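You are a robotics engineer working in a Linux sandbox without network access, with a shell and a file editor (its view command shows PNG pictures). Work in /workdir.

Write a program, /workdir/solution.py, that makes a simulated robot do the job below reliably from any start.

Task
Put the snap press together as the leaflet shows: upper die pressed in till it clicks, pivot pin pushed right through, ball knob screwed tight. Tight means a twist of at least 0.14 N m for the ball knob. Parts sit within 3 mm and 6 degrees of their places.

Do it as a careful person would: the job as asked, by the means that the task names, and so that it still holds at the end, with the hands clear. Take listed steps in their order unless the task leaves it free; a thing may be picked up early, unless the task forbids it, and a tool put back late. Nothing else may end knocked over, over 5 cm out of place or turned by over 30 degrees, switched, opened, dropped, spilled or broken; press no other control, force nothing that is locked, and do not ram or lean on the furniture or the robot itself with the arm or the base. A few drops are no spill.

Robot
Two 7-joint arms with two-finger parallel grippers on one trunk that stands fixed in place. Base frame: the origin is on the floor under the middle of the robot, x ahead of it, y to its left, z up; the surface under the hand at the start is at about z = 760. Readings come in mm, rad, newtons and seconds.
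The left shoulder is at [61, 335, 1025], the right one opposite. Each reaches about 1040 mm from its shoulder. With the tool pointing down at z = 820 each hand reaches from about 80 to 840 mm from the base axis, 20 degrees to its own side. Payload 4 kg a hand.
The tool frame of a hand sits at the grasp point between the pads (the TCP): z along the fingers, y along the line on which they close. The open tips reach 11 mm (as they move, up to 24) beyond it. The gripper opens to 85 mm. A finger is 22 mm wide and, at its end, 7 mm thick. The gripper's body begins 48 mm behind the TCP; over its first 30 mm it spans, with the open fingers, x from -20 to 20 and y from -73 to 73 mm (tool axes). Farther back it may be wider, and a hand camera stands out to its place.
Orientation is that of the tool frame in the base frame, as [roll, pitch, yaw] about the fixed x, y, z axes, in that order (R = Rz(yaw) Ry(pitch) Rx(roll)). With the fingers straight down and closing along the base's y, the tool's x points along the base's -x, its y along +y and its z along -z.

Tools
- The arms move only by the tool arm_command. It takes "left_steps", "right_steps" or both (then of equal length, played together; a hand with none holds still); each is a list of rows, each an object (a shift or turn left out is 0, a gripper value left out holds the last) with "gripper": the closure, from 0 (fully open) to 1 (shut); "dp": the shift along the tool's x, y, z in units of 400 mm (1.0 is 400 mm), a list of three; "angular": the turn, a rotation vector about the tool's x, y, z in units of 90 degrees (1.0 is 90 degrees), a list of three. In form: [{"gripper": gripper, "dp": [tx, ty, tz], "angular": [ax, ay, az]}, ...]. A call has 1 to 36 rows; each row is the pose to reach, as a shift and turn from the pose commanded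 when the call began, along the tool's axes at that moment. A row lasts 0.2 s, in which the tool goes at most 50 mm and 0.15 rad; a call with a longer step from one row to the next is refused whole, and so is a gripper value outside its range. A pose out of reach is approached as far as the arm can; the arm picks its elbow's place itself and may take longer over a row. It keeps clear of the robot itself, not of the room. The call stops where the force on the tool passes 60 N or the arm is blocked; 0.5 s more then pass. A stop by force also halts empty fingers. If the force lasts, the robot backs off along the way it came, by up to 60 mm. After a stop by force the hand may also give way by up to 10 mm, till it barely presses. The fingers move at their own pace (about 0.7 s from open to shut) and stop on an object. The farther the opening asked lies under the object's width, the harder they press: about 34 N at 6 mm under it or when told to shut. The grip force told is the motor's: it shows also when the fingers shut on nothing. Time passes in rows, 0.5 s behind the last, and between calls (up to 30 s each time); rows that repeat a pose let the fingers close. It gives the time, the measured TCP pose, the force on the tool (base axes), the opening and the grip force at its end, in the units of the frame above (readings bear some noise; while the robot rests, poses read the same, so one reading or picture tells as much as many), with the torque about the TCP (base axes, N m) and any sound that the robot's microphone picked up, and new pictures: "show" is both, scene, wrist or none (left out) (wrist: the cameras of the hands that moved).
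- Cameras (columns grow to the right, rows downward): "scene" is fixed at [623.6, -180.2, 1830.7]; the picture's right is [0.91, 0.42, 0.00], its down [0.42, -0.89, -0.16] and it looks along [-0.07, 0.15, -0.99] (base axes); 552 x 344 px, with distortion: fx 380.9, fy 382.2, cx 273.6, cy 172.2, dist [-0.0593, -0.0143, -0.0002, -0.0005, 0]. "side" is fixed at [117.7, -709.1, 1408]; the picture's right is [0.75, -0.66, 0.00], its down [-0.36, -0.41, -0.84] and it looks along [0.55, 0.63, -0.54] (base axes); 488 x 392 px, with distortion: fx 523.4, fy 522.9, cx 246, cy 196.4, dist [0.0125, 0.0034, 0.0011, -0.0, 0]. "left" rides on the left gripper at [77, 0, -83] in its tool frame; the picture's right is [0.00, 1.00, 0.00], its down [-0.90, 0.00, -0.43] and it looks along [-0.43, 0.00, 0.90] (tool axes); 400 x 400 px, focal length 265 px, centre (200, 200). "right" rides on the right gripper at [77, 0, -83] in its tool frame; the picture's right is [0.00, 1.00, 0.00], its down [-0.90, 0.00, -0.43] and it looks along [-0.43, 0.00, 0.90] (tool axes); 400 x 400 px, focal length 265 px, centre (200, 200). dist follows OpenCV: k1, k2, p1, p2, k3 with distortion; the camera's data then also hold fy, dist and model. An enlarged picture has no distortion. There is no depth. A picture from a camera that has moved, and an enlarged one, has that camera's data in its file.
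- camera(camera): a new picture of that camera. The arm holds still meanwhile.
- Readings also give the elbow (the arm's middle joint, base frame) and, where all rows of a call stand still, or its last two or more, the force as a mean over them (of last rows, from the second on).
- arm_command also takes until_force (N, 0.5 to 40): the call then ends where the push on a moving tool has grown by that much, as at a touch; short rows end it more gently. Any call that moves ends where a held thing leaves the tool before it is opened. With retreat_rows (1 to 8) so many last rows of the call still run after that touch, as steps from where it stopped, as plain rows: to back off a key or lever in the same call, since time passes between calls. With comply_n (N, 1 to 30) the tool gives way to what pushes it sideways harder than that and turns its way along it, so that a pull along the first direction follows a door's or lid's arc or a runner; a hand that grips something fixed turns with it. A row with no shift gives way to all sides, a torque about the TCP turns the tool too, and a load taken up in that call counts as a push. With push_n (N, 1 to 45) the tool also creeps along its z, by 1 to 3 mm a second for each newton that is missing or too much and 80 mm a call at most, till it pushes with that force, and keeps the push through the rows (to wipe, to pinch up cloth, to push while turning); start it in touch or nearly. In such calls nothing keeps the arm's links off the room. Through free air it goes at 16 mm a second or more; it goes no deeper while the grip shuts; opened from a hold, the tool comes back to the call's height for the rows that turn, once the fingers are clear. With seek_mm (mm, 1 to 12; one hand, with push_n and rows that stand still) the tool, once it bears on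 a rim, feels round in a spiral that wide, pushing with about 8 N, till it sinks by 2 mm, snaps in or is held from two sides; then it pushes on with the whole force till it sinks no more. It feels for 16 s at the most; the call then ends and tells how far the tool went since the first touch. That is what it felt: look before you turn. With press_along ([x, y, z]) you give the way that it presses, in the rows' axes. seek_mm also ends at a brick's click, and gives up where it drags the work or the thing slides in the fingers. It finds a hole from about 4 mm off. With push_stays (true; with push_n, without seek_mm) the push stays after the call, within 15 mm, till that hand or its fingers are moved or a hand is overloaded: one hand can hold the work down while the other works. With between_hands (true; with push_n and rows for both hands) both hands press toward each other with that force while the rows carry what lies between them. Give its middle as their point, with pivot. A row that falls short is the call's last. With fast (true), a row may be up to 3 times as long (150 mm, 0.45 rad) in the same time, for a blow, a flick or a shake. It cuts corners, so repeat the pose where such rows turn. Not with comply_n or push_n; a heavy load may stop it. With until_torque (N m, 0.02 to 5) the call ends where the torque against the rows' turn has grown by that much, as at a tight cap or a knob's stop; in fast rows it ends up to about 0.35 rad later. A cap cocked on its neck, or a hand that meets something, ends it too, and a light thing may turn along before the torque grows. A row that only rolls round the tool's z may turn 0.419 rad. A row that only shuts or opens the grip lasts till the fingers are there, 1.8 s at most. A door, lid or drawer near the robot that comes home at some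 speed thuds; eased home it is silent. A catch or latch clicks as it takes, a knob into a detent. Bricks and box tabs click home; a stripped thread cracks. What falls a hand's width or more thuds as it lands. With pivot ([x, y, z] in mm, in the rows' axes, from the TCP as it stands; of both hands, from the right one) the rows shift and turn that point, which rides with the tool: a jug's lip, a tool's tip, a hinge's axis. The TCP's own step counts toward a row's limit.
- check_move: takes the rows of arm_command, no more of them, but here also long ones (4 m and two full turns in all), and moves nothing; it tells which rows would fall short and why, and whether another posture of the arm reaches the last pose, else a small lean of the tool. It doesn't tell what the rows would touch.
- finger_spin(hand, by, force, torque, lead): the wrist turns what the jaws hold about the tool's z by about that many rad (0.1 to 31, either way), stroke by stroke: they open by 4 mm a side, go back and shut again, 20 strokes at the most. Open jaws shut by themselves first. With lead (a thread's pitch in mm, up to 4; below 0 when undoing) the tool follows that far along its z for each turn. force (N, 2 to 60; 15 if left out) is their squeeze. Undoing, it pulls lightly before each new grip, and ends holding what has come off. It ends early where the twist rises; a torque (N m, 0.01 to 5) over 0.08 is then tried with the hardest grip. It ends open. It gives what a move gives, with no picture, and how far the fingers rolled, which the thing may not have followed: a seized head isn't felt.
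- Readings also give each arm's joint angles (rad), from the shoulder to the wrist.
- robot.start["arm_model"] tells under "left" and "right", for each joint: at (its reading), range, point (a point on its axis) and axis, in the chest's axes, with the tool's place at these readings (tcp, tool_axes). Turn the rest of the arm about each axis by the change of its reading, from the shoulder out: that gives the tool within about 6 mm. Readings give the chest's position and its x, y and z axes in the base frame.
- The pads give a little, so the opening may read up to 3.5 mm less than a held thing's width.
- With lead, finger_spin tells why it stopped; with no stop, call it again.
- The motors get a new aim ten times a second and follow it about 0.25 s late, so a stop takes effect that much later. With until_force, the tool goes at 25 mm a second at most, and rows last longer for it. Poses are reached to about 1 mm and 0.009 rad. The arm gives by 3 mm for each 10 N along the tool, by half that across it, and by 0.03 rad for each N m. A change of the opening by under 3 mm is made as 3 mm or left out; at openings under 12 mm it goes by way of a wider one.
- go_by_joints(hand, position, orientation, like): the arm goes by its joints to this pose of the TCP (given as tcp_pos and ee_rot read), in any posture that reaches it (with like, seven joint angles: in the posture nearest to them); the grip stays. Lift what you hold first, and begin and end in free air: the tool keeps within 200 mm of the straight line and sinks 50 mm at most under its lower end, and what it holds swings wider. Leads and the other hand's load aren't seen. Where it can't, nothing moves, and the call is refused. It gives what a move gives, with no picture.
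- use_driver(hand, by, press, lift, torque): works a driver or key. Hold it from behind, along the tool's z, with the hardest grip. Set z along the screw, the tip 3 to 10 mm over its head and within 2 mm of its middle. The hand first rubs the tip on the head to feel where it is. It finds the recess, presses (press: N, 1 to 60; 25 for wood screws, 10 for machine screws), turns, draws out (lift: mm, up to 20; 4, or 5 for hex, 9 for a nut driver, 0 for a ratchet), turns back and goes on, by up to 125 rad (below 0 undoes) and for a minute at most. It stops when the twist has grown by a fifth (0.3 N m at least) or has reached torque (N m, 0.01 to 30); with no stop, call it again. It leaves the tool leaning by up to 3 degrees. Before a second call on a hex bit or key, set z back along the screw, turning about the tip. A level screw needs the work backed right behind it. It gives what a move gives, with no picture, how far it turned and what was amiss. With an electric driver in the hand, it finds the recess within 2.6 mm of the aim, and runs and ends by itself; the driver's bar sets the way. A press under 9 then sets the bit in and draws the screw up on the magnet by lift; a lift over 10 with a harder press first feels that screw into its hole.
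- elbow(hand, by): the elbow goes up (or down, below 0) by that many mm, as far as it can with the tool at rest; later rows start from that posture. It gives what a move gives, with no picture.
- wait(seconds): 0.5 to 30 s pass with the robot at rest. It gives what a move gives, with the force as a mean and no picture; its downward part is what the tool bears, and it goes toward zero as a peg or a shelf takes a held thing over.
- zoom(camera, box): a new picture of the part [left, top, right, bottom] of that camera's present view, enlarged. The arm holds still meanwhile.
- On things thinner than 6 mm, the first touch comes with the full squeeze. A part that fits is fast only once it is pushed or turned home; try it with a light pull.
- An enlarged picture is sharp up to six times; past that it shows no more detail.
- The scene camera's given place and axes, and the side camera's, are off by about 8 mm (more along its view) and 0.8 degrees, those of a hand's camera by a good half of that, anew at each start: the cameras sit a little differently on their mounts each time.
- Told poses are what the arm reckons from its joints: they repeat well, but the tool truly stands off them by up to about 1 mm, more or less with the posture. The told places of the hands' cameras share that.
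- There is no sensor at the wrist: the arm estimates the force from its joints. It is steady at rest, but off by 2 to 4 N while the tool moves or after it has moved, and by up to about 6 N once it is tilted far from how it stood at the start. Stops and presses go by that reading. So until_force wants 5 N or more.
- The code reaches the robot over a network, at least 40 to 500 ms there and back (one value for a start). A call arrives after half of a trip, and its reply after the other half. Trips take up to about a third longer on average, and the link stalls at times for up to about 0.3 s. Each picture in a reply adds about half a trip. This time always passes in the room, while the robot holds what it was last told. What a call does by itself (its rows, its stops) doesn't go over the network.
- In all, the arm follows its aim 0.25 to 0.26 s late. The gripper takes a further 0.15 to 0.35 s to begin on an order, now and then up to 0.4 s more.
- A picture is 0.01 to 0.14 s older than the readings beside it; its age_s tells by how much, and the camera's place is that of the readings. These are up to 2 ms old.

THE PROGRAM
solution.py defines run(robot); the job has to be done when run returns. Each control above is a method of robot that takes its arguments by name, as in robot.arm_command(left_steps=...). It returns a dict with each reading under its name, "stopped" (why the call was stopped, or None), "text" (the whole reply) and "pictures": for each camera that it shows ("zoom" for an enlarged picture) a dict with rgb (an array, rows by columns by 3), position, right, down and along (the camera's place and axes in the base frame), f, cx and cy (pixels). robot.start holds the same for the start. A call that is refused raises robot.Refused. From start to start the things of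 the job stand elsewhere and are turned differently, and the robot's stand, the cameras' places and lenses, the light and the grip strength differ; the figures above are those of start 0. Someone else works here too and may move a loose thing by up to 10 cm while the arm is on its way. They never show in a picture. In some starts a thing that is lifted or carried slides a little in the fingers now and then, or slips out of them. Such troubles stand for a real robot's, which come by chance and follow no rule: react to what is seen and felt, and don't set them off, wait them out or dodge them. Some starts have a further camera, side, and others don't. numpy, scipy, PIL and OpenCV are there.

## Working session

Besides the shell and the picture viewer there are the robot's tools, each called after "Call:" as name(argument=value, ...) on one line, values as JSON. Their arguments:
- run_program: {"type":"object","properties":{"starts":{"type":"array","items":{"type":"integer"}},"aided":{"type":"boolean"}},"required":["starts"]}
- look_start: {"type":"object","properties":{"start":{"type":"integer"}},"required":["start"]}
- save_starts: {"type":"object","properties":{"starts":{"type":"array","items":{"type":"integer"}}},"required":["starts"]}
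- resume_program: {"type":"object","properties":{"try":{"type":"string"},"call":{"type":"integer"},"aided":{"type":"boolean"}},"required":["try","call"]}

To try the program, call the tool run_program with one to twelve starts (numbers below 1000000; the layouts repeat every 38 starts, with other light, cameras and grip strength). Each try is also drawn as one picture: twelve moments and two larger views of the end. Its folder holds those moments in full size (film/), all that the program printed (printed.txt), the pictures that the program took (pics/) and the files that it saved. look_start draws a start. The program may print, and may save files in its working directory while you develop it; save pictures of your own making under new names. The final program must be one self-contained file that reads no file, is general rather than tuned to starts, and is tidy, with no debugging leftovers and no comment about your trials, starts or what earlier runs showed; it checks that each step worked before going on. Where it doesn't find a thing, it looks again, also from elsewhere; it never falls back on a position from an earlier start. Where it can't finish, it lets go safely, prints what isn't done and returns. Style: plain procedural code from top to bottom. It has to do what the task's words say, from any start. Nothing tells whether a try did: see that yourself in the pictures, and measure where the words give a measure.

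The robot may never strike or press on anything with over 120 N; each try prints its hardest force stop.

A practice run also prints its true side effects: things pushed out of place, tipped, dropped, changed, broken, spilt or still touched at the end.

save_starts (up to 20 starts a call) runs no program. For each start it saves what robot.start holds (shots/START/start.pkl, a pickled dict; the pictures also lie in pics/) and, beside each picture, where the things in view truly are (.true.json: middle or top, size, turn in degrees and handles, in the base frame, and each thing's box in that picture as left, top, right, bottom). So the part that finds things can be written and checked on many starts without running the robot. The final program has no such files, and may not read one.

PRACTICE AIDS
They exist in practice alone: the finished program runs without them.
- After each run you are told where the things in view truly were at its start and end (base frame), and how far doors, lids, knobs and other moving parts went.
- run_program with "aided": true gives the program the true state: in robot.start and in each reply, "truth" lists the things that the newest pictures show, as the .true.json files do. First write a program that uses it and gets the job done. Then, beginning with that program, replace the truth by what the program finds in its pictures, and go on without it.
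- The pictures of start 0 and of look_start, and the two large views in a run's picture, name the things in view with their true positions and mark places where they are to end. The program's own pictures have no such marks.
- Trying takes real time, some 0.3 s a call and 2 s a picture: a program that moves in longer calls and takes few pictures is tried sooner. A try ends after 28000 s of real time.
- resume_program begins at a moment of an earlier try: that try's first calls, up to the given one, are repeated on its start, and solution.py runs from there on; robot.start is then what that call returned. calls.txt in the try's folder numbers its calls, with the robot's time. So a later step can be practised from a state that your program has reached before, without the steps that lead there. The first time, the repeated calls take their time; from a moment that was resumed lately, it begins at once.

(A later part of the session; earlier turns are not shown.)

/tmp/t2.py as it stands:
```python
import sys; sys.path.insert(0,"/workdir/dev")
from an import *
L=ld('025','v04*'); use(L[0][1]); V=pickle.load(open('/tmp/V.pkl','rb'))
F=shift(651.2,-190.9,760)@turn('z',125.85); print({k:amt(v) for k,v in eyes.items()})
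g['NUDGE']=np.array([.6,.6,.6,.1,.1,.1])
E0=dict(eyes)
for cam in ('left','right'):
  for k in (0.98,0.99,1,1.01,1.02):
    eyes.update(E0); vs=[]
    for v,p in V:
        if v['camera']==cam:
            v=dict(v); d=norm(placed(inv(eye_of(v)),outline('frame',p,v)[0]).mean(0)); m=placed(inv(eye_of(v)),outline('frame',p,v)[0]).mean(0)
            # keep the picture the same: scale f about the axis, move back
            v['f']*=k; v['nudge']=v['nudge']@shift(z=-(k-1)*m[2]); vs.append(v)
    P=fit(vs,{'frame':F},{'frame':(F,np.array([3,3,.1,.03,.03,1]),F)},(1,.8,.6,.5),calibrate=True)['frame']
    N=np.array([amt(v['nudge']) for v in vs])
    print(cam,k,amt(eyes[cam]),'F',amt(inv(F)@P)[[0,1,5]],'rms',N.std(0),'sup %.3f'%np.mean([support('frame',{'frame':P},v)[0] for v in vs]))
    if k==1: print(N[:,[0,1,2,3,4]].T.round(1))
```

```bash
cd /workdir/dev; cat p4_plan.py; cat dbg.py
```

```text
# ---------------------------------------------------------------- grips and plans

SPARE = 8.5                # how much wider than a part the jaws are opened
BACK = shift(z=-55)        # from a grip to where the hand comes from and goes to
HANDOVER = 6.0             # cost of passing a part to the other hand


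def slanted(slope, low, width):
    """The tool pose that has the z axis between its pads, with their lowest corner at low."""
    rise = 11 * np.cos(np.radians(slope)) + 6.5 * np.sin(np.radians(slope))
    return shift(z=low + rise) @ turn("y", 90 + slope) @ turn("z", 180) @ shift(z=6.5 - tip(width))


def grips(width, zone, slopes, low, base=LEVEL, sides=(0,), cost=0.0):
    """Ways to hold a part where it has this width. Two hands can hold different zones at once."""
    return [{"pose": base @ turn("z", side) @ slanted(slope, low, width) @ turn("z", flip), "width": width, "zone": zone,
             "cost": cost + 0.2 * rank} for rank, slope in enumerate(slopes) for side in sides for flip in (0, 180)]


GRIPS = {
    "lower die": grips(23.8, "body", (28, 36, 20, 44, 0, 60, 90), 16.5) + grips(9.4, "shank", (0,), -10, cost=1),
    "spring": grips(31.2, "top", (90, 70, 50, 30), 13) + grips(31.2, "top", (0,), 5, cost=1),
    "ram": grips(33, "head", (75, 90, 60, 45), 80.5, sides=range(0, 90, 15)) + grips(33, "head", (0,), 80.5, sides=range(0, 90, 15), cost=1)
    + grips(15.8, "shank", (0, 30), 32, cost=1),
    "upper die": grips(22, "body", (8, 15, 0), -9) + grips(8, "stem", (90, 80), 17),
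    "lever": [grip for x, cost in ((-95, 0), (-55, 1)) for grip in
              grips(11.6, x, (90, 70, 50), -4, shift(x=x), (0, 180), cost)
              + [grip for roll in (90, -90) for grip in grips(21.5, x, (90, 70), -3.5, shift(x=x) @ turn("x", roll), (0, 180), 1)]],
    "pin": grips(17.9, "head", (0, 30, 60, 90), 1.5) + grips(7.7, "shaft", (0,), -40, cost=1),
    "knob": [grip for slope in (90, 75, 60, 45, 30) for grip in grips(35.6, slope, (slope,), 8.5, cost=(90 - slope) / 90)],
}
TURNS = {name: np.array([turn("z", angle) for angle in range(0, 360, {"lever": 360, "ram": 90, "lower die": 4}.get(name, 15))]) for name in SEATS}

# For each part: the way it goes in, in the frame's axes, and how far before its seat it is held
# to be measured, is just clear of the rim, is surely past the rim, and is let go.
WAYS = {"lower die": ((0, 0, -1), 20, 17, 10.5, 0), "spring": ((0, 0, -1), 10, 6.5, 0.5, 0), "ram": ((0, 0, -1), 86, 49, 41, 0),
        "upper die": ((0, 0, 1), 15, 11.5, 4.5, 1.5), "lever": ((0, 0, -1), 31, 28, 21.5, 0), "pin": ((0, 1, 0), 44, 40, 32, 0),
        "knob": ((0, 0, -1), 18, 14.5, 8.5, 7.5)}
LIFTS = {"lower die": 19, "ram": 25, "lever": 20, "knob": 18}
# How far from its place a part may be measured and still count as put in.
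LIMITS = {"lower die": 3, "spring": 3.3, "ram": 5, "upper die": 4, "lever": 1.5, "pin": 20, "knob": 11}


def before_seat(name, distance):
    """The part's pose so far before its seat."""
    seat = fitted["lever"] @ inv(SEATS["lever"]) @ SEATS[name] if name == "knob" and "lever" in fitted else SEATS[name]
    return things["frame"] @ shift(*-np.multiply(WAYS[name][0], distance)) @ seat


def jaw_states(name, grip):
    """The tool's balls with open jaws, with shut ones, and with the part between them."""
    shut = hand_balls(grip["width"])
    return hand_balls(grip["width"] + SPARE), shut, np.r_[shut, part_balls(name, inv(grip["pose"]))]


def easiest(hand, grip, steps, obstacles, heavy=False):
    """Of the paths in steps, given as (poses, balls), the easiest one's cost, poses and first posture."""
    paths = np.stack([poses for poses, _ in steps], 1)
    others = robot_balls(hand, arms[OTHER[hand]]["parked"])
    cost, angles = rate_paths(hand, paths, [balls for _, balls in steps], obstacles, 0.5, others, heavy)
    return cost.min() + grip["cost"], paths[cost.argmin()], angles[cost.argmin()]


def plan_pick(hand, name, grip):
    """In along the fingers to the grip (the third pose), up out of its holder, and on upward or backward."""
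    wide, shut, loaded = jaw_states(name, grip)
    at = np.tile(things[name] @ TURNS[name] @ grip["pose"], (2, 1, 1))
    lifted, upward = raised(at, LIFTS.get(name, 12)), (np.arange(len(at)) < len(at) / 2)[:, None, None]
    steps = [(at @ BACK, wide), (at @ shift(z=-25), wide), (at, np.r_[wide, shut]), (lifted, shut)]
    steps += [(np.where(upward, raised(lifted, way), lifted @ shift(z=-way)), loaded) for way in (20, 40, 60)]
    return easiest(hand, grip, steps, scene([name]))


def plan_seat(hand, name, grip):
    """In along the fingers to where the part is measured (the third pose), on to its seat, and back along the fingers."""
    wide, shut, loaded = jaw_states(name, grip)
    _, wait, clear, _, end = WAYS[name]
    ready, entering, seated = (before_seat(name, distance) @ TURNS[name] @ grip["pose"] for distance in (wait, (clear + end) / 2, end))
    steps = [(ready @ BACK, loaded), (ready @ shift(z=-25), shut), (ready, shut), (entering, shut),
             (seated, np.r_[wide, shut]), (seated @ BACK, wide)]
    return easiest(hand, grip, steps, scene([name]), heavy=name == "upper die")


def plan_strokes(hand, grip):
    """In along the fingers to the knob on its stud (the second pose), and a quarter turn round with it."""
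    wide = jaw_states("knob", grip)[0]
    arc = [shift(*before_seat("knob", 3)[:3, 3]) @ TURNS["knob"] @ turn("z", -angle) @ grip["pose"] for angle in (0, 30, 60, 90)]
    return easiest(hand, grip, [(poses, wide) for poses in (arc[0] @ BACK, *arc)], scene(["knob"]))


def plan_touch(hand, spot, others):
    """Down the spot's z with shut fingertips till they are at the spot: cost, path and first posture."""
    tips = [shift(x=(11 * np.sin(np.radians(slope)) - 6.5 * np.cos(np.radians(slope))) * (slope < 90)) @ slanted(slope, 0, 0) @ turn("z", flip)
            for slope in (90, 70, 50, 35) for flip in (0, 180)]
    tips = np.array([turn("z", side) @ pose for pose in tips for side in range(0, 360, 15)])
    paths = np.stack([spot @ shift(z=40) @ tips, spot @ tips], 1)
    cost, angles = rate_paths(hand, paths, [hand_balls(0)] * 2, scene(), 1.5, others)
    return cost.min(), paths[cost.argmin()], angles[cost.argmin()]


def free_spots(count):
    """Random points on the table, among the places where the things stood."""
    return chance.dirichlet(np.full(len(link["places"]), 0.4), count) @ link["places"]


def plan_rest(hand):
    """Down to a free spot with the held part lying as it can rest (the second pose), and back along the fingers."""
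    name, carried, width = held[hand]
    grip = {"pose": inv(carried), "width": width, "cost": 0}
    wide, _, loaded = jaw_states(name, grip)
    tilts = [rest[0] @ twirl for rest in LOOKS[name][1] for twirl in TURNS[name][::max(1, len(TURNS[name]) // 12)]]
    rests = np.array([laid(name, tilt, 0.5) @ grip["pose"] for tilt in tilts])
    drops = np.maximum(0, TABLE + 3 - (placed(rests, wide[:, :3])[..., 2] - wide[:, 3]).min(1))
    rests = [raised(rest, drop) for rest, drop in zip(rests, drops) if drop < drops.min() + 5]
    at = np.array([shift(*spot) @ turn("z", chance.uniform(0, 360)) @ rests[chance.integers(len(rests))] for spot in free_spots(2000)])
    lifted = {other: raised(pose, 100) for other, pose in scene().items()}
    gaps = room_gap(placed(raised(at, 100), loaded[:, :3]), loaded[:, 3], lifted)
    at = at[gaps >= min(25, np.quantile(gaps, 0.97))]
    return easiest(hand, grip, [(raised(at, 50), loaded), (at, wide), (at @ BACK, wide)], scene())


def onward_costs(name):
    """For each hand and grip, what it costs to get the part from there into the press."""
    costs = {hand: np.array([plan_seat(hand, name, grip)[0] for grip in GRIPS[name]]) for hand in HANDS}
    passing = np.array([[HANDOVER + a["cost"] if a["zone"] != b["zone"] else np.inf for b in GRIPS[name]] for a in GRIPS[name]])
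    for hand in HANDS * 2:
        costs[hand] = np.minimum(costs[hand], (passing + costs[OTHER[hand]]).min(1))
    return costs


def plan_fetch(name, onward):
    """The ways to pick the part up that lead on into the press, best first, as (cost, hand, grip, path, posture)."""
    plans = []
    for hand in HANDS:
        for grip, rest in zip(GRIPS[name], onward[hand]):
            if np.isfinite(rest):
                cost, path, angles = plan_pick(hand, name, grip)
                plans.append((cost + rest, hand, grip, path, angles))
    return sorted((plan for plan in plans if np.isfinite(plan[0])), key=lambda plan: plan[0])


def plan_takes(name, giving, width, onward):
    """Grips, as (cost, grip, pose), in which the other hand can take the part from this one."""
    def swept(pose, wide):
        return np.vstack([np.c_[placed(pose @ shift(z=-back), balls[:, :3]), balls[:, 3]]
                          for balls, back in ((hand_balls(wide), 0), (hand_balls(wide + SPARE), 0), (hand_balls(wide + SPARE), 20))])

    giver, takes = swept(giving, width), []
    for grip, cost in zip(GRIPS[name], onward):
        if np.isfinite(cost):
            poses, taker = TURNS[name] @ grip["pose"], swept(LEVEL, grip["width"])
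            gaps = ball_gap(placed(poses, taker[:, :3]), taker[:, 3], giver, 8)
            takes += [(cost + (8 - gap) / 4, grip, pose) for gap, pose in zip(gaps, poses) if gap > 0.8]
    return sorted(takes, key=lambda take: take[0])


def plan_meeting(hand, onward):
    """Where the hands can meet: the giver's pose and posture, and the taker's grip, pose in the part's axes and posture."""
    name, carried, width = held[hand]
    other, giving = OTHER[hand], inv(carried)
    takes = plan_takes(name, giving, width, onward[other])
    if not takes:
        return None
    count = 1500
    parts = np.array([shift(*spot, TABLE + chance.uniform(110, 260)) @ spin(vector) @ shift(*-middle_of(name, LEVEL))
                      for spot, vector in zip(free_spots(count), Rotation.random(count, random_state=1).as_rotvec())])
    picks = (chance.random(count) ** 2 * len(takes)).astype(int)
    gives, grabs = parts @ giving, parts @ np.array([takes[k][2] for k in picks])
    good = np.flatnonzero(all_postures(hand, gives)[3] & all_postures(other, grabs)[3] & (gives[:, 2, 2] < 0.3) & (grabs[:, 2, 2] < 0.3))
    give_cost, give_angles = rate_paths(hand, np.stack([gives, gives @ BACK], 1)[good], [tool_balls(hand)] * 2, scene(), 25,
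                                        robot_balls(hand, arms[other]["parked"]))
    grab_paths = np.stack([grabs @ BACK, grabs], 1)[good]
    cost = give_cost + rate_paths(other, grab_paths, [hand_balls(40)] * 2, scene(), 25, robot_balls(other, arms[hand]["parked"]))[0]
    cost += [takes[k][0] for k in picks[good]] + (parts[good, 2, 3] - TABLE) / 150
    for k in np.argsort(cost)[:20]:
        angles, strain = best_postures(other, grab_paths[k:k + 1], scene(), robot_balls(other, give_angles[k]))
        if np.isfinite(cost[k] + strain[0]):
            return gives[good[k]], give_angles[k], *takes[picks[good[k]]][1:], angles[0]
    return None


# ---- development harness
import pickle, time, base64
np.set_printoptions(precision=2, suppress=True, linewidth=200)
NAMES = {"snap press frame": "frame", "lower die": "lower die", "return spring": "spring", "square ram": "ram", "press lever": "lever",
         "pivot pin": "pin", "upper die": "upper die", "ball knob": "knob", "die rack": "rack", "pin cradle": "cradle"}
TRUTH, T0, N, DEPTH, SHOT = {}, time.time(), [0], [0], [0]
LOG = open("log.txt", "w")
def say(*a): _print("[%d %ds]" % (N[0], time.time() - T0) + " " * DEPTH[0], *a, flush=True, file=LOG)
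_print = print
def print(*a): say("PRINT", *a); _print(*a, flush=True)
def wrap(name, after=None, before=None, nest=False):
    f = globals()[name]
    def g(*a, **k):
        memo = before(*a, **k) if before else None
        DEPTH[0] += nest
        try: r = f(*a, **k)
        finally: DEPTH[0] -= nest
        if after: after(r, memo, *a, **k)
        return r
    globals()[name] = g
def rel(P): 
    Q = inv(things["frame"]) @ P; return "%s r%s" % (Q[:3, 3], np.degrees(rotation_of(Q)).round(1))
def dev(name, P):
    Q = inv(before_seat(name, 0)) @ P; z = before_seat(name, 0)[:3, :3].T @ P[:3, 2]
    return "d%s tilt%s yaw %.1f" % (Q[:3, 3], np.degrees(z[:2]).round(1), heading(Q))
def picture(tag, views, poses, names):
    ims = []
    for view in views:
        k = 600 / max(view["rgb"].shape[:2]); im = cv2.resize((255 * (view["rgb"] / 255.) ** 0.75).astype(np.uint8), None, fx=k, fy=k, interpolation=cv2.INTER_CUBIC)
        for name in names:
            if name not in poses: continue
            P, W = outline(name, poses, view)
            if len(P) == 0: continue
            s, nr, sz = across(view, P, W); ok = edge_gaps(view, s, nr)[0] < 1 + 0.4 / sz
            for p, o in zip((s + 0.5) * k - 0.5, ok): cv2.circle(im, (int(round(p[0])), int(round(p[1]))), 1, (0, 255, 255) if o else (255, 0, 255), -1)
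        ims.append(cv2.copyMakeBorder(im, 0, 600 - im.shape[0], 0, 0, cv2.BORDER_CONSTANT))
    SHOT[0] += 1; f = "v%02d_%s" % (SHOT[0], tag.replace(" ", ""))
    cv2.imwrite(f + ".jpg", np.hstack(ims)[..., ::-1])
    pickle.dump(dict(views=[{k: v for k, v in w.items() if k not in ("edges", "colours", "top")} for w in views], poses=poses, eyes=dict(eyes), things=dict(things), fitted=dict(fitted),
                     tools={h: tool(h) for h in HANDS}, held=dict(held), truth=dict(TRUTH)), open(f + ".pkl", "wb"))
    return f
class Spy:
    def __init__(s, robot): s.r = robot; s.start = robot.start; s.Refused = robot.Refused
    def __getattr__(s, control):
        def f(**k):
            try: r = getattr(s.r, control)(**k)
            except s.r.Refused as e:
                say("REFUSED", control, str(e)[:150]); raise
            N[0] += 1; link["t"] = r.get("time_s", 0)
            for th in r.get("truth") or []: TRUTH[NAMES.get(th["name"], th["name"])] = th
            if r["stopped"] and "as much as was asked" not in r["stopped"]: say("STOPPED", control, r["stopped"][:150])
            for l in r["text"].split("\n"):
                if l.startswith("heard") or "out of reach" in l: say("TEXT", l[:150])
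            return r
        return f
def truth(name):
    t = TRUTH.get(name); return "" if not t else "truth %s y%s t%s" % (t["centre"], t["yaw"], t["tilt"])
def _state(name): pickle.dump(dict(things=things, fitted=fitted, held=held, eyes=eyes, arms=arms, places=link["places"], scene={k: v for k, v in link["pictures"]["scene"].items() if k != "rgb"}), open("state_%d.pkl" % N[0], "wb")); say("=====", name)
def _ease(r, m, hand, goal, step, limit=8):
    if link.get("verbose") or r > 1.5: say("ease", hand[0], "went %.1f short %.2f" % (m - r, r), "F", things["frame"][:3, :3].T @ force(hand))
def _measure(r, m, name, expected, axes, spread, views):
    poses = {**scene(), name: expected if r is None else r}
    f = picture("m_" + name, views, poses, ["frame", name] + ["lever"] * (name in ("knob", "pin")))
    say(f, "None" if r is None else "moved %s %s" % ((inv(axes) @ r @ inv(expected) @ axes)[:3, 3], np.degrees(rotation_of(inv(axes) @ r @ inv(expected) @ axes)).round(1)),
        "sup", np.array([support(name, poses, v)[0] for v in views]), np.array([support("frame", poses, v)[0] for v in views]), "frame moved", (inv(m) @ things["frame"])[:2, 3].round(1),
        ("lever %s %s" % (dev("lever", poses["lever"]), np.array([support("lever", poses, v)[0] for v in views]))) if name in ("knob", "pin") and "lever" in fitted else "")
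def _recognise(r, m, name, views, middle, reach, known, guesses=()):
    if views[-1]["camera"] != "scene" and name != "frame" and (len(views) > 1 or r is None or r[1] < 0.5):
        f = picture("r_" + name, views, {**known, **({name: r[0]} if r else {})}, [name])
        say(f, None if r is None else "%s z%s sup %.2f" % (middle_of(name, r[0]).round(1), r[0][:3, 2], r[1]), truth(name))
def _survey(r, m, view, names):
    say(picture("survey", [view], scene(), list(scene())), " ".join("%s%s" % (n[:3], middle_of(n, things[n]).round().astype(int)) if n in things else n + ":NONE" for n in names))
def _plan(r, m, name, onward):
    if r: c, h, g, p, q = r[0]; say("plan", h, g["zone"], "slope %d" % np.degrees(np.arcsin(-p[2][2, 2])), "cost %.1f" % c, len(r))
wrap("put_in", before=_state, nest=True)
wrap("ease", _ease, lambda hand, goal, *a, **k: short_of(hand, goal))
wrap("measure", _measure, lambda *a: things["frame"])
wrap("recognise", _recognise)
wrap("survey", _survey)
wrap("plan_fetch", _plan)
wrap("calibrate", lambda r, m, views: say("calibrated", r[:3, 3], "%.1f" % heading(r), np.array([support("frame", {"frame": r}, v)[0] for v in views]), truth("frame"), views[0]["camera"], np.r_[eyes[views[0]["camera"]][:3, 3], np.degrees(rotation_of(eyes[views[0]["camera"]]))]))
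wrap("close_on", lambda r, m, hand, name, width: name in fitted or say("grip", hand, name, m, "->", opening(hand), force(hand)), lambda hand, *a: opening(hand))
wrap("check", lambda r, m, name, *a, **k: say("check", name, "%.2f" % r, dev(name, things["frame"] @ fitted[name]), truth(name)))
wrap("press", lambda r, m, hand, way, n, **k: say("press", hand[0], n, "z %.1f" % tool(hand)[2, 3], [force(h)[2] for h in HANDS]))
wrap("finish", before=lambda: _state("finish"), nest=True)
wrap("recover", before=lambda: _state("recover"), nest=True)
wrap("put_down", before=lambda hand: say("put_down", hand))
wrap("hand_over", before=lambda hand, *a: say("hand_over", hand))
wrap("frame_given", lambda r, m, hand: say("frame_given %.2f" % r, things["frame"][:3, :3].T @ force(hand)))
wrap("last_look", lambda r, m, hand, name: say("last_look", hand, name, (r - scene()[name])[:3, 3]))
def _swing(r, m, hand, axis, degrees, sink, **k):
    if k: say("stroke %.0f" % heading(m[0] @ inv(tool(hand))), "T", np.array(link[hand + "_wrist_torque"]) - m[1], "F0", things["frame"][:3, :3].T @ m[2], "F", things["frame"][:3, :3].T @ force(hand), opening(hand), "%.1fs" % (r["time_s"] - m[3]), (r["stopped"] or "")[:60])
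wrap("swing", _swing, lambda hand, *a, **k: (tool(hand), np.array(link[hand + "_wrist_torque"]), force(hand), link.get("t", 0)))
wrap("plan_strokes", lambda r, m, hand, grip: np.isfinite(r[0]) and r[0] < 1.6 and say("strokes", hand, grip["zone"], "%.1f" % r[0]))
wrap("travel", lambda r, m, hand, *a: r or say("travel failed", hand))
_run = run
def run(robot):
    robot = Spy(robot)
    if "STATE" in globals():
        S = pickle.loads(base64.b64decode(STATE)); N[0] = CALL
        def wake(robot):
            link.update(robot.start, robot=robot, heard="", places=S["places"][:, :2], pictures={"scene": S["scene"]}); link["verbose"] = 1
            for k in ("things", "fitted", "held", "eyes", "arms"): globals()[k].update(S[k])
            call("wait", seconds=0.5)
        globals().update(wake=wake, get_bearings=lambda: None)
    _run(robot)
```

```bash
cd /workdir/dev; cat p5_job.py; cat x3.py
```

```text
# ---------------------------------------------------------------- handling the parts

def go(hand, pose, angles):
    if not travel(hand, pose, angles):
        raise Setback(f"the {hand} arm found no way")


def close_on(hand, name, width):
    """Shut the jaws; they must come to rest at the part's width."""
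    if abs(set_jaws(hand, 0) - width) > 3.5:
        set_jaws(hand, width + SPARE)
        settle(hand, tool(hand) @ BACK)
        raise Setback(f"the fingers missed the {name}")


def reach_in(hand, name, goal):
    """Bring the open fingers along their own line round the part."""
    settle(hand, goal @ shift(z=-32), 0.5)
    if ease(hand, goal, 4, 10) > 2.5:
        settle(hand, tool(hand) @ BACK)
        raise Setback(f"the fingers met something on their way to the {name}")
    settle(hand, goal, 0.5)


def let_go(hand):
    _, _, width = held.pop(hand)
    set_jaws(hand, width + SPARE)
    settle(hand, tool(hand) @ BACK)


def put_down(hand):
    """Lay the held part on a free spot of the table."""
    park(OTHER[hand])
    cost, path, angles = plan_rest(hand)
    if np.isinf(cost):
        raise Setback(f"there is no place to lay the {held[hand][0]} down")
    go(hand, path[0], angles)
    ease(hand, raised(path[1], -1), 4)
    name, carried, _ = held[hand]
    things[name] = tool(hand) @ carried
    let_go(hand)


def fetch(name, onward):
    """Pick the part up in a grip that leads on into the press."""
    for _, hand, grip, path, angles in plan_fetch(name, onward)[:4]:
        park(OTHER[hand])
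        set_jaws(hand, grip["width"] + SPARE)
        if travel(hand, path[0], angles):
            break
    else:
        raise Setback(f"no hand can take the {name} where it is")
    pose = last_look(hand, name)
    path = pose @ inv(things[name]) @ path
    reach_in(hand, name, path[2])
    close_on(hand, name, grip["width"])
    del things[name]
    held[hand] = name, inv(path[2]) @ pose, grip["width"]
    glide(hand, path[3], 4)
    glide(hand, path[-1], 8)


def hand_over(hand, onward):
    """Pass the held part to the other hand."""
    other, name = OTHER[hand], held[hand][0]
    meeting = plan_meeting(hand, onward)
    if meeting is None:
        put_down(hand)
        raise Setback(f"the hands can't bring the {name} to the press")
    give, give_angles, grip, take, take_angles = meeting
    go(hand, give, give_angles)
    set_jaws(other, grip["width"] + SPARE)
    go(other, tool(hand) @ held[hand][1] @ take @ BACK, take_angles)
    views = [shoot(camera, corners(name, tool(hand) @ held[hand][1]), 15) for camera in (hand, other)]
    if not measure_held(hand, views):
        raise Setback(f"the {name} doesn't show in the hand as it should")
    pose = as_told(views[1], tool(hand) @ held[hand][1])
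    reach_in(other, name, pose @ take)
    close_on(other, name, grip["width"])
    held[other] = name, inv(take), grip["width"]
    let_go(hand)


def bring(name, onward):
    """Carry the held part, by way of the other hand if need be, to just before its seat; gives the hand that has it."""
    for _ in range(4):
        hand = next(iter(held))
        park(OTHER[hand])
        cost, path, angles = plan_seat(hand, name, {"pose": inv(held[hand][1]), "width": held[hand][2], "cost": 0})
        if np.isfinite(cost):
            go(hand, path[0], angles)
            settle(hand, path[2])
            return hand
        hand_over(hand, onward)
    raise Setback(f"the hands can't bring the {name} to the press")


def line_up(hand, name):
    """Measure the held part against the press with both hands' cameras; gives whether that worked."""
    points = np.r_[corners(name, tool(hand) @ held[hand][1]), corners(name, before_seat(name, WAYS[name][2]))]
    fork = placed(things["frame"], grid((60, 115), (-20, 20), (190, 255)))
    views = []
    for target in (points, fork if name == "lever" else points):
        views += filter(None, [look(target, 22, views, **CLOSE_UP, hands=[OTHER[hand]])])
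    park(OTHER[hand])
    return measure_held(hand, [shoot(hand, points, 22)] + views)


def aim(hand, distance, offset=(0, 0, 0)):
    """The tool's pose that has the held part so far before its seat, and off by an offset in the frame's axes."""
    name, carried, _ = held[hand]
    seat = shift(*things["frame"][:3, :3] @ offset) @ before_seat(name, distance)
    angle = heading(inv(seat) @ tool(hand) @ carried)
    if name in ("ram", "lever"):
        angle = 360 / len(TURNS[name]) * round(angle * len(TURNS[name]) / 360)
    return seat @ turn("z", angle) @ inv(carried)


def feel_in(hand, name, offset=(0, 0, 0)):
    """Ease the held part into its seat, trying round about if it meets the rim; gives whether it got there."""
    _, wait, clear, inside, end = WAYS[name]
    settle(hand, aim(hand, wait, offset), 0.4)
    if ease(hand, aim(hand, clear, offset), 3) > 2:
        return False
    for around in np.r_[np.zeros((1, 3)), circle(0.6 if name == "ram" else 1.2, 0, 6)] + offset:
        settle(hand, aim(hand, clear, around), 0.25)
        if ease(hand, aim(hand, inside, around), 1) < 1.8:
            return ease(hand, aim(hand, end - 0.7, around), 2) < 2.5
    return False


def seat_lever(hand, name):
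    """Lower the lever into the fork clear of the back stop, then slide it back."""
    if not feel_in(hand, name, np.array([-3.5, 0, 0])):
        return False
    settle(hand, aim(hand, 0.4, (-3.5, 0, 0)), 0.4)
    settle(hand, aim(hand, 0.3), 0.25)
    return True


def frame_given(hand):
    """How far along the pin the frame's fork shows from its place, in this hand's camera."""
    name, carried, _ = held[hand]
    view = shoot(hand, corners(name, before_seat(name, 0)), 35)
    pose = refined("frame", things["frame"], [view], {**scene(), name: tool(hand) @ carried}, np.array([0.8, 3, 0.5, 1, 0.1, 0.2]))
    return placed(inv(things["frame"]) @ as_told(view, pose), [PIVOT])[0, 1]


def push_pin(hand, name):
    """Push the pin through in stages; the frame would give way if it missed a hole, so look after each."""
    settle(hand, aim(hand, WAYS[name][1]), 0.25)
    ease(hand, aim(hand, WAYS[name][2]), 1.5)
    at_rest = frame_given(hand)
    for distance in (WAYS[name][3], 22, 9):
        if ease(hand, aim(hand, distance), 1.5) > 2 or frame_given(hand) - at_rest > 2.5:
            return False
    return ease(hand, aim(hand, -0.5), 1.5) < 2


def press(hand, way, newtons, **options):
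    return follow(hand, [LEVEL] * 8, push_n=newtons, press_along=list(np.array(way, float) @ tool(hand)[:3, :3]), **options)


def snap_in(hand, name):
    """Hold the ram down with the other hand, and press the upper die up into it till it clicks."""
    other = OTHER[hand]
    cost, path, angles = plan_touch(other, things["frame"] @ shift(z=FORK_FLOOR + 3), robot_balls(other))
    if np.isinf(cost):
        return False
    set_jaws(other, 0)
    go(other, path[0], angles)
    settle(other, path[1], 0.5)
    press(other, (0, 0, -1), 12, push_stays=True)
    link["heard"] = ""
    if feel_in(hand, name):
        for newtons in (8, 14, 20, 26, 32, 38, 43):
            if "snap" in link["heard"] or press(other, (0, 0, -1), min(newtons + 5, 45), push_stays=True)["stopped"]:
                break
            press(hand, UP, newtons)
        press(hand, UP, 2)
    settle(other, raised(tool(other), 45))
    return "snap" in link["heard"] and "pop" not in link["heard"]


def off_place(name, pose):
    """How far, in mm, the ends of a part's axis are from their places; the lever may swing sideways in its fork."""
    ends = corners(name, LEVEL) * ((1, 0, 0) if name == "lever" else UP)
    errors = placed(inv(before_seat(name, 0)) @ pose, ends) - ends
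    return norm(errors * ((1, 0, 0.3) if name == "lever" else 1), axis=1).max()


def check(name, hand=None, limit=None):
    """Measure where a part sits in the press, beginning with this hand's camera; gives how far it is from its place."""
    expected, limit = scene()[name], limit or LIMITS[name]
    views = [shoot(hand, corners(name, expected), 25)] if hand else []
    for count in (2, 4):
        for _ in range(count - len(views)):
            views += filter(None, [look(corners(name, expected), 25, views, **CLOSE_UP)])
        pose = measure(name, expected, expected, HINGED if name == "lever" else SEATED, views) if views else None
        if pose is not None and off_place(name, pose) < limit:
            fitted[name] = inv(things["frame"]) @ pose
            return off_place(name, pose)
    del fitted[name]
    if pose is not None:
        things[name] = pose
    raise Setback(f"the {name} isn't in its place")


def set_in(hand, name):
    """Line the held part up with its seat, set it in and let go."""
    step = {"upper die": snap_in, "lever": seat_lever, "pin": push_pin}.get(name, feel_in)
    for _ in range(3):
        if line_up(hand, name) and step(hand, name):
            return let_go(hand)
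        settle(hand, aim(hand, WAYS[name][1]))
    raise Setback(f"the {name} didn't go in")


def put_in(name):
    """Find a part, bring it to the press, set it in and see that it sits."""
    for hand in [hand for hand in held if held[hand][0] != name]:
        put_down(hand)
    if not held:
        locate(name)
    onward = onward_costs(name)
    if not held:
        fetch(name, onward)
    hand = bring(name, onward)
    try:
        set_in(hand, name)
    except Setback:
        if hand in held:
            ease(hand, aim(hand, WAYS[name][1]), 3)
            raise
        things.pop(name, None)
        for side in HANDS:
            back_off(side)
    fitted[name] = inv(things["frame"]) @ before_seat(name, WAYS[name][4] * (name == "knob"))
    check(name, hand)


def push_pin_home():
    """See that the pin is right through; push on its head with a fingertip if it isn't."""
    for _ in range(3):
        if (out := check("pin")) < 1.5:
            return
        spot = before_seat("pin", out + 3) @ shift(z=12)
        plans = {hand: plan_touch(hand, spot, robot_balls(hand, arms[OTHER[hand]]["parked"])) for hand in HANDS}
        hand = min(HANDS, key=lambda hand: plans[hand][0])
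        cost, path, angles = plans[hand]
        if np.isinf(cost):
            break
        park(OTHER[hand])
        set_jaws(hand, 0)
        go(hand, path[0], angles)
        settle(hand, path[1], 0.5)
        ease(hand, shift(*things["frame"][:3, 1] * (out + 4.5)) @ path[1], 1)
        settle(hand, path[0])
        fitted["pin"] = SEATS["pin"]
    raise Setback("the pin isn't right through")


def swing(hand, axis, degrees, sink, **options):
    """Turn the tool about the z of a pose that is given in the tool's axes, and sink along it."""
    shares = np.linspace(0, 1, 2 + int(abs(degrees) / 7.6))[1:]
    return follow(hand, [axis @ turn("z", degrees * share) @ shift(z=-sink * share) @ inv(axis) for share in shares], **options)


def turn_knob(strokes):
    """Screw the knob down by up to so many quarter turns, with the lever in the middle of its fork; gives whether it is tight."""
    cost, path, angles, hand, grip = min(((*plan_strokes(hand, grip), hand, grip) for hand in HANDS for grip in GRIPS["knob"]),
                                         key=lambda plan: plan[0])
    if np.isinf(cost):
        raise Setback("no hand can turn the knob")
    park(OTHER[hand])
    set_jaws(hand, grip["width"] + SPARE)
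    go(hand, path[0], angles)
    start = shift(*last_look(hand, "knob")[:2, 3] - before_seat("knob", 3)[:2, 3]) @ path[1]
    reach_in(hand, "knob", start)
    close_on(hand, "knob", grip["width"])
    start = shift(*-things["frame"][:3, 1] * fitted["knob"][1, 3]) @ start
    settle(hand, start, 0.4)
    axis, stops = inv(grip["pose"]), 0
    for left in range(strokes, 0, -1):
        stopped = swing(hand, axis, -90, 0.8, until_torque=0.22)["stopped"]
        turned = heading(start @ inv(tool(hand)))
        stops = (stops * (turned < 30) + 1) * bool(stopped)
        set_jaws(hand, grip["width"] + SPARE)
        swing(hand, axis, turned, -0.8 * turned / 90)
        if stops == 2 or left == 1:
            break
        if short_of(hand, start) > 0.3:
            settle(hand, start, 0.3)
        close_on(hand, "knob", grip["width"])
    settle(hand, tool(hand) @ BACK)
    fitted["lever"] = SEATS["lever"]
    fitted["knob"] = raised(SEATS["knob"], 0 if stops == 2 else max(0, fitted["knob"][2, 3] - SEATS["knob"][2, 3] - strokes * 1.25 / 4))
    return check("knob", hand) < 2.5 and stops == 2


def finish():
    """Screw the knob tight, and see that this has neither worked the pin out nor left the lever askew."""
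    push_pin_home()
    for _ in range(3):
        tight = turn_knob(32)
        push_pin_home()
        if tight and abs(fitted["knob"][1, 3]) < 3:
            return
    raise Setback("the knob isn't tight")


def back_off(hand):
    """Draw the hand away if it stands close to anything."""
    balls, poses = tool_balls(hand), np.array([tool(hand), tool(hand) @ BACK, raised(tool(hand), 55)])
    here, behind, _ = room_gap(placed(poses, balls[:, :3]), balls[:, 3], scene())
    if here < 12:
        ease(hand, poses[1 if behind > here else 2], 5, 12)


def recover():
    """After a setback, get the hands clear and see whether the frame and its newest part still stand as they did."""
    for hand in HANDS:
        back_off(hand)
    view = look(corners("frame", things["frame"])[::5], 30, (), (300, 380), (35, 50, 65))
    pose = view and refined("frame", things["frame"], [view], scene(), STANDING / 2)
    if view is None or support("frame", {**scene(), "frame": pose}, view)[0] < 0.55:
        find_frame(clear_overview())
        view = look(corners("frame", things["frame"])[::5], 30, (), (300, 380), (35, 50, 65))
        pose = refined("frame", things["frame"], [view], scene(), STANDING / 2) if view else things["frame"]
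    things["frame"] = pose
    if fitted:
        check(list(fitted)[-1])


def next_step():
    if "places" not in link:
        return "bearings"
    return next((name for name in SEATS if name not in fitted), "tightening")


def run(robot):
    wake(robot)
    setbacks, shaken, done = [], False, False
    while not done and setbacks.count(step := next_step()) < 7:
        try:
            if step == "bearings":
                get_bearings()
            elif shaken:
                shaken = False
                recover()
            elif step == "tightening":
                finish()
                done = True
            else:
                put_in(step)
        except (Setback, robot.Refused) as trouble:
            print(f"{step}: {trouble}")
            setbacks.append(step)
            shaken = step != "bearings"
    for hand in HANDS:
        try:
            if hand in held:
                put_down(hand)
            park(hand)
        except (Setback, robot.Refused) as trouble:
            print(trouble)
    missing = [name for name in SEATS if name not in fitted]
    print("The press is put together." if done else f"Not done: {', '.join(missing + ['tightening the knob'])}.")

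class Done(BaseException): pass
def finish():
  try:
    cost, path, angles, hand, grip = min(((*plan_strokes(hand, grip), hand, grip) for hand in HANDS for grip in GRIPS["knob"]), key=lambda plan: plan[0])
    say("grip", hand, grip["zone"])
    park(OTHER[hand])
    set_jaws(hand, grip["width"] + SPARE)
    go(hand, path[0], angles)
    start = shift(*last_look(hand, "knob")[:2, 3] - before_seat("knob", 3)[:2, 3]) @ path[1]
    reach_in(hand, "knob", start)
    close_on(hand, "knob", grip["width"])
    start = shift(*-things["frame"][:3, 1] * fitted["knob"][1, 3]) @ start
    settle(hand, start, 0.4)
    axis = inv(grip["pose"])
    set_jaws(hand, grip["width"] + SPARE)
    def arc(a, b):
        return [row(inv(tool(hand)) @ start @ axis @ turn("z", -angle) @ shift(z=-angle / 150) @ inv(axis)) for angle in np.linspace(a, b, 2 + int(abs(a - b) / 7.6))[1:]]
    def stroke(a, b, under, tell=True):
        back = arc(heading(start @ inv(tool(hand))), a)
        r = call("arm_command", **{hand + "_steps": back + [{**back[-1], **jaws(35.6 - under)}] * 2 + arc(a, b)})
        t0, f0, ff, op, p0 = np.array(link[hand + "_wrist_torque"]), force(hand), link[hand + "_finger_force"], opening(hand), tool(hand)
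        set_jaws(hand, grip["width"] + SPARE)
        dt = t0 - link[hand + "_wrist_torque"]
        if tell: say(a, b, under, "at %.1f" % heading(start @ inv(p0)), "ff", ff, op, "dT", dt, "tz %.2f" % (dt @ tool(hand)[:3, 2]), "abs %.2f" % (t0 @ p0[:3, 2]), "dF", things["frame"][:3, :3].T @ (f0 - force(hand)), link["heard"][-30:])
        return dt[2]
    q = say
    for k in range(21): stroke(0, 90, 35, False)
    for k in range(26): stroke(30 * (k % 3), 30 * (k % 3) + 30, 35)
    for under in (4, 6, 35): stroke(30, 40, under); stroke(40, 50, under); stroke(50, 60, under)
    settle(hand, tool(hand) @ BACK)
    fitted["lever"] = SEATS["lever"]; fitted["knob"] = SEATS["knob"]
    check("knob", hand); check("pin")
  finally: raise Done
_run2 = run
def run(robot):
    try: _run2(robot)
    except Done: pass
```

```bash
cd /workdir; ls runs | tail -40; cat dev/feas.py dev/an.py dev/off.py dev/t2.py dev/ed.py
```

```text
015_start0
016_start0
017_start0
018_start0
019_start0
020_start0
021_start0
022_start39
022_start42
023_start39
023_start42
024_start38
024_start40
024_start41
024_start42
024_start43
024_start44
024_start45
024_start46
024_start47
024_start48
025_start38
026_start38
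026_start39
026_start40
026_start41
026_start42
026_start43
026_start44
026_start45
026_start46
026_start47
026_start48
026_start49
027_start39
028_start39
029_start39
030_start47
031_start47
032_start47
import sys,json,glob,pickle,time,numpy as np
sys.path.insert(0,'/workdir/dev'); import off
g=off.build('p1_shapes.py','p2_arm.py','p3a_take.py','p3b_see.py','p4_plan.py','x0.py'); G=type('G',(),g)
shift,turn=g['shift'],g['turn']
V=off.load(40)
def setup(n):
    T={}
    for f in glob.glob(f'/workdir/shots/{n}/**/*.true.json',recursive=True):
        d=json.load(open(f))
        for t in (d if isinstance(d,list) else d.get('things',[])): T[t['name']]=t
    s=pickle.load(open(f'/workdir/shots/{n}/start.pkl','rb'))
    g['link'].update(V['link'],left_opening=30,right_opening=30)
    for h in ('left','right'):
        g['arms'][h]=g['load_arm'](V['arm_model'][h],np.array(V['chest'])); g['arms'][h]['parked']=g['posture'](h)
    th=g['things']; th.clear(); g['fitted'].clear(); g['held'].clear()
    for k,t in T.items():
        if k in g['NAMES']: th[g['NAMES'][k]]=g['true_pose'](t)
        if 'leaflet' in k: th['leaflet']=shift(*t['centre'][:2],760)@turn('z',t['yaw'])
        if k=='press lever' and t['tilt']>60: th['lever']=shift(*t['centre'][:2],0)@turn('z',t['yaw'])@g['laid']('lever',turn('x',90))
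        if k=='press lever' and 0<t['tilt']<60: th['lever']=g['raised'](th['lever'],8)
    if 'ram' not in th: return False
    y=T['square ram']['yaw']
    th['rack']=shift(*(th['ram'][:2,3]+th['knob'][:2,3])/2,760)@turn('z',y)
    if 'leaflet' not in th: th['leaflet']=shift(*th['ram'][:2,3],760)@turn('z',y)@shift(80,230,0)
    th['cradle']=shift(*th['pin'][:2,3],760)@turn('z',g['heading'](th['pin']@g['FLAT']))@shift(x=21)
    g['link']['places']=np.array([th[k][:2,3] for k in list(g['SEATS'])+['frame']])
    return True
def desc(name,grip): 
    p=grip['pose']; return '%s/%d%s'%(grip['zone'],round(np.degrees(np.arcsin(-p[2,2]))),'f' if p[2,0]<-0.01 else '')
if __name__=='__main__':
  for n in map(int,sys.argv[1:]):
    if not setup(n): continue
    out=[]; t0=time.time()
    for name in g['SEATS']:
        on=g['onward_costs'](name); plans=g['plan_fetch'](name,on)
        if not plans: out.append('%s:NONE(seat %s)'%(name[:3],[round(float(on[h].min()),1) for h in on]))
        else:
            c,h,grip,path,q=plans[0]; pose=np.linalg.inv(g['things'][name])@path[2]; d='%s:%s %s %.1f'%(name[:3],h[0],desc(name,grip),c)
            P=g['things'].pop(name)
            for _ in range(3):
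                direct=g['plan_seat'](h,name,dict(grip,pose=pose))[0]
                if np.isfinite(direct): break
                g['held'][h]=(name,np.linalg.inv(pose),grip['width']); m=g['plan_meeting'](h,on); g['held'].clear()
                if m is None: d+=' >FAIL'; break
                h=g['OTHER'][h]; grip,pose=m[2],m[3]; d+=' >%s %s'%(h[0],desc(name,grip))
            out.append(d)
        g['things'].pop(name,None); g['fitted'][name]=g['SEATS'][name]
    c,p,q,h=min(((*g['plan_strokes'](h,k),h) for h in ('left','right') for k in g['GRIPS']['knob']),key=lambda x:x[0]); p=p[1]; out.append('scr:%s %d %.1f'%(h[0],round(np.degrees(np.arcsin(-p[2,2]))),c))
    print(n,' | '.join(out),'%.0fs'%(time.time()-t0),flush=True)
import sys,glob,pickle,numpy as np
sys.path.insert(0,'/workdir/dev'); import off
g=off.build('p1_shapes.py','p2_arm.py','p3a_take.py','p3b_see.py','p3c_find.py','p4_plan.py'); globals().update({k:v for k,v in g.items() if not k.startswith('__')})
np.set_printoptions(precision=2,suppress=True,linewidth=200)
def ld(run,pat):
    return [(f.split('/')[-1][:-4],pickle.load(open(f,'rb'))) for f in sorted(glob.glob(f'/workdir/runs/{run}*/{pat}.pkl'))]
def amt(P): return np.r_[P[:3,3],np.degrees(rotation_of(P))]
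def use(d):
    for k in ('eyes','things','fitted','held'): g[k].clear(); g[k].update(d[k])
import sys,glob,pickle,json,os
def build(*files):
    src="".join(open('/workdir/dev/'+f).read() for f in files); open('/tmp/sol_%d.py'%os.getpid(),'w').write(src)
    g={}; exec(compile(src,'/tmp/sol_%d.py'%os.getpid(),'exec'),g); return g
def sets():
    return {int(f.split('start')[1].split('/')[0]):f for f in sorted(glob.glob('/workdir/runs/02[345]_start*/views.pkl'))}
def load(n): return pickle.load(open(sets()[n],'rb'))
def mont(ims,cols,out,size=None):
    import cv2,numpy as np
    if size: ims=[cv2.resize(i,size,interpolation=cv2.INTER_AREA) for i in ims]
    ims=list(ims)
    while len(ims)%cols: ims.append(ims[0]*0)
    cv2.imwrite(out,np.vstack([np.hstack(ims[i:i+cols]) for i in range(0,len(ims),cols)])[...,::-1])
def prep(g,n):
    import numpy as np
    V=load(n)
    g['eyes'].update(scene=np.eye(4),left=np.eye(4),right=np.eye(4))
    for k,v in V.items():
        for w in (v if isinstance(v,list) else [v]):
            if isinstance(w,dict) and 'rgb' in w: w.setdefault('nudge',np.eye(4))
    T={g['NAMES'][k]:g['true_pose'](t) for k,t in V['truth'].items() if k in g['NAMES']}
    for k,t in V['truth'].items():
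        if 'leaflet' in k: T['leaflet']=g['shift'](*t['centre'][:2],760)@g['turn']('z',t['yaw'])
    return V,T
def overlay(g,view,poses,names=None,gamma=0.75,k=1):
    import numpy as np,cv2
    im=(255*(view['rgb']/255.)**gamma).astype(np.uint8).copy()
    if k!=1: im=cv2.resize(im,None,fx=k,fy=k,interpolation=cv2.INTER_CUBIC)
    for name in names or poses:
        P,W=g['outline'](name,poses,view)
        if len(P)==0: continue
        s,nr,sz=g['across'](view,P,W); ok=g['edge_gaps'](view,s,nr)[0]<1+0.4/sz
        for p,o in zip((s+0.5)*k-0.5,ok): cv2.circle(im,(int(round(p[0])),int(round(p[1]))),1 if k>1 else 0,(0,255,255) if o else (255,0,255),-1)
    return im
import sys,time; sys.path.insert(0,'/workdir/dev')
from an import *
import off
D=dict(ld('026_start45','v[1-4]*_r_ram')); ims=[]
for k in ('v11_r_ram','v13_r_ram','v24_r_ram','v46_r_ram'):
    d=D[k]; use(d); t=time.time()
    r=recognise_fallen('ram',d['views'],np.array([735,160.]),40,d['things'])
    print(k,r and (middle_of('ram',r[0]),r[0][:3,2],round(r[1],2)),'%.1fs'%(time.time()-t),flush=True)
    if r: ims+=[off.overlay(g,v,{**d['things'],'ram':r[0]},['ram']) for v in d['views']]
off.mont(ims,4,'/tmp/a.png')
def sub(f,a,b):
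    f='/workdir/dev/'+f; s=open(f).read(); assert s.count(a)==1,(f,a,s.count(a)); open(f,'w').write(s.replace(a,b))
def between(f,a,b,new):
    f='/workdir/dev/'+f; s=open(f).read(); i=s.index(a); j=s.index(b,i) if b else len(s); open(f,'w').write(s[:i]+new+s[j:])
```

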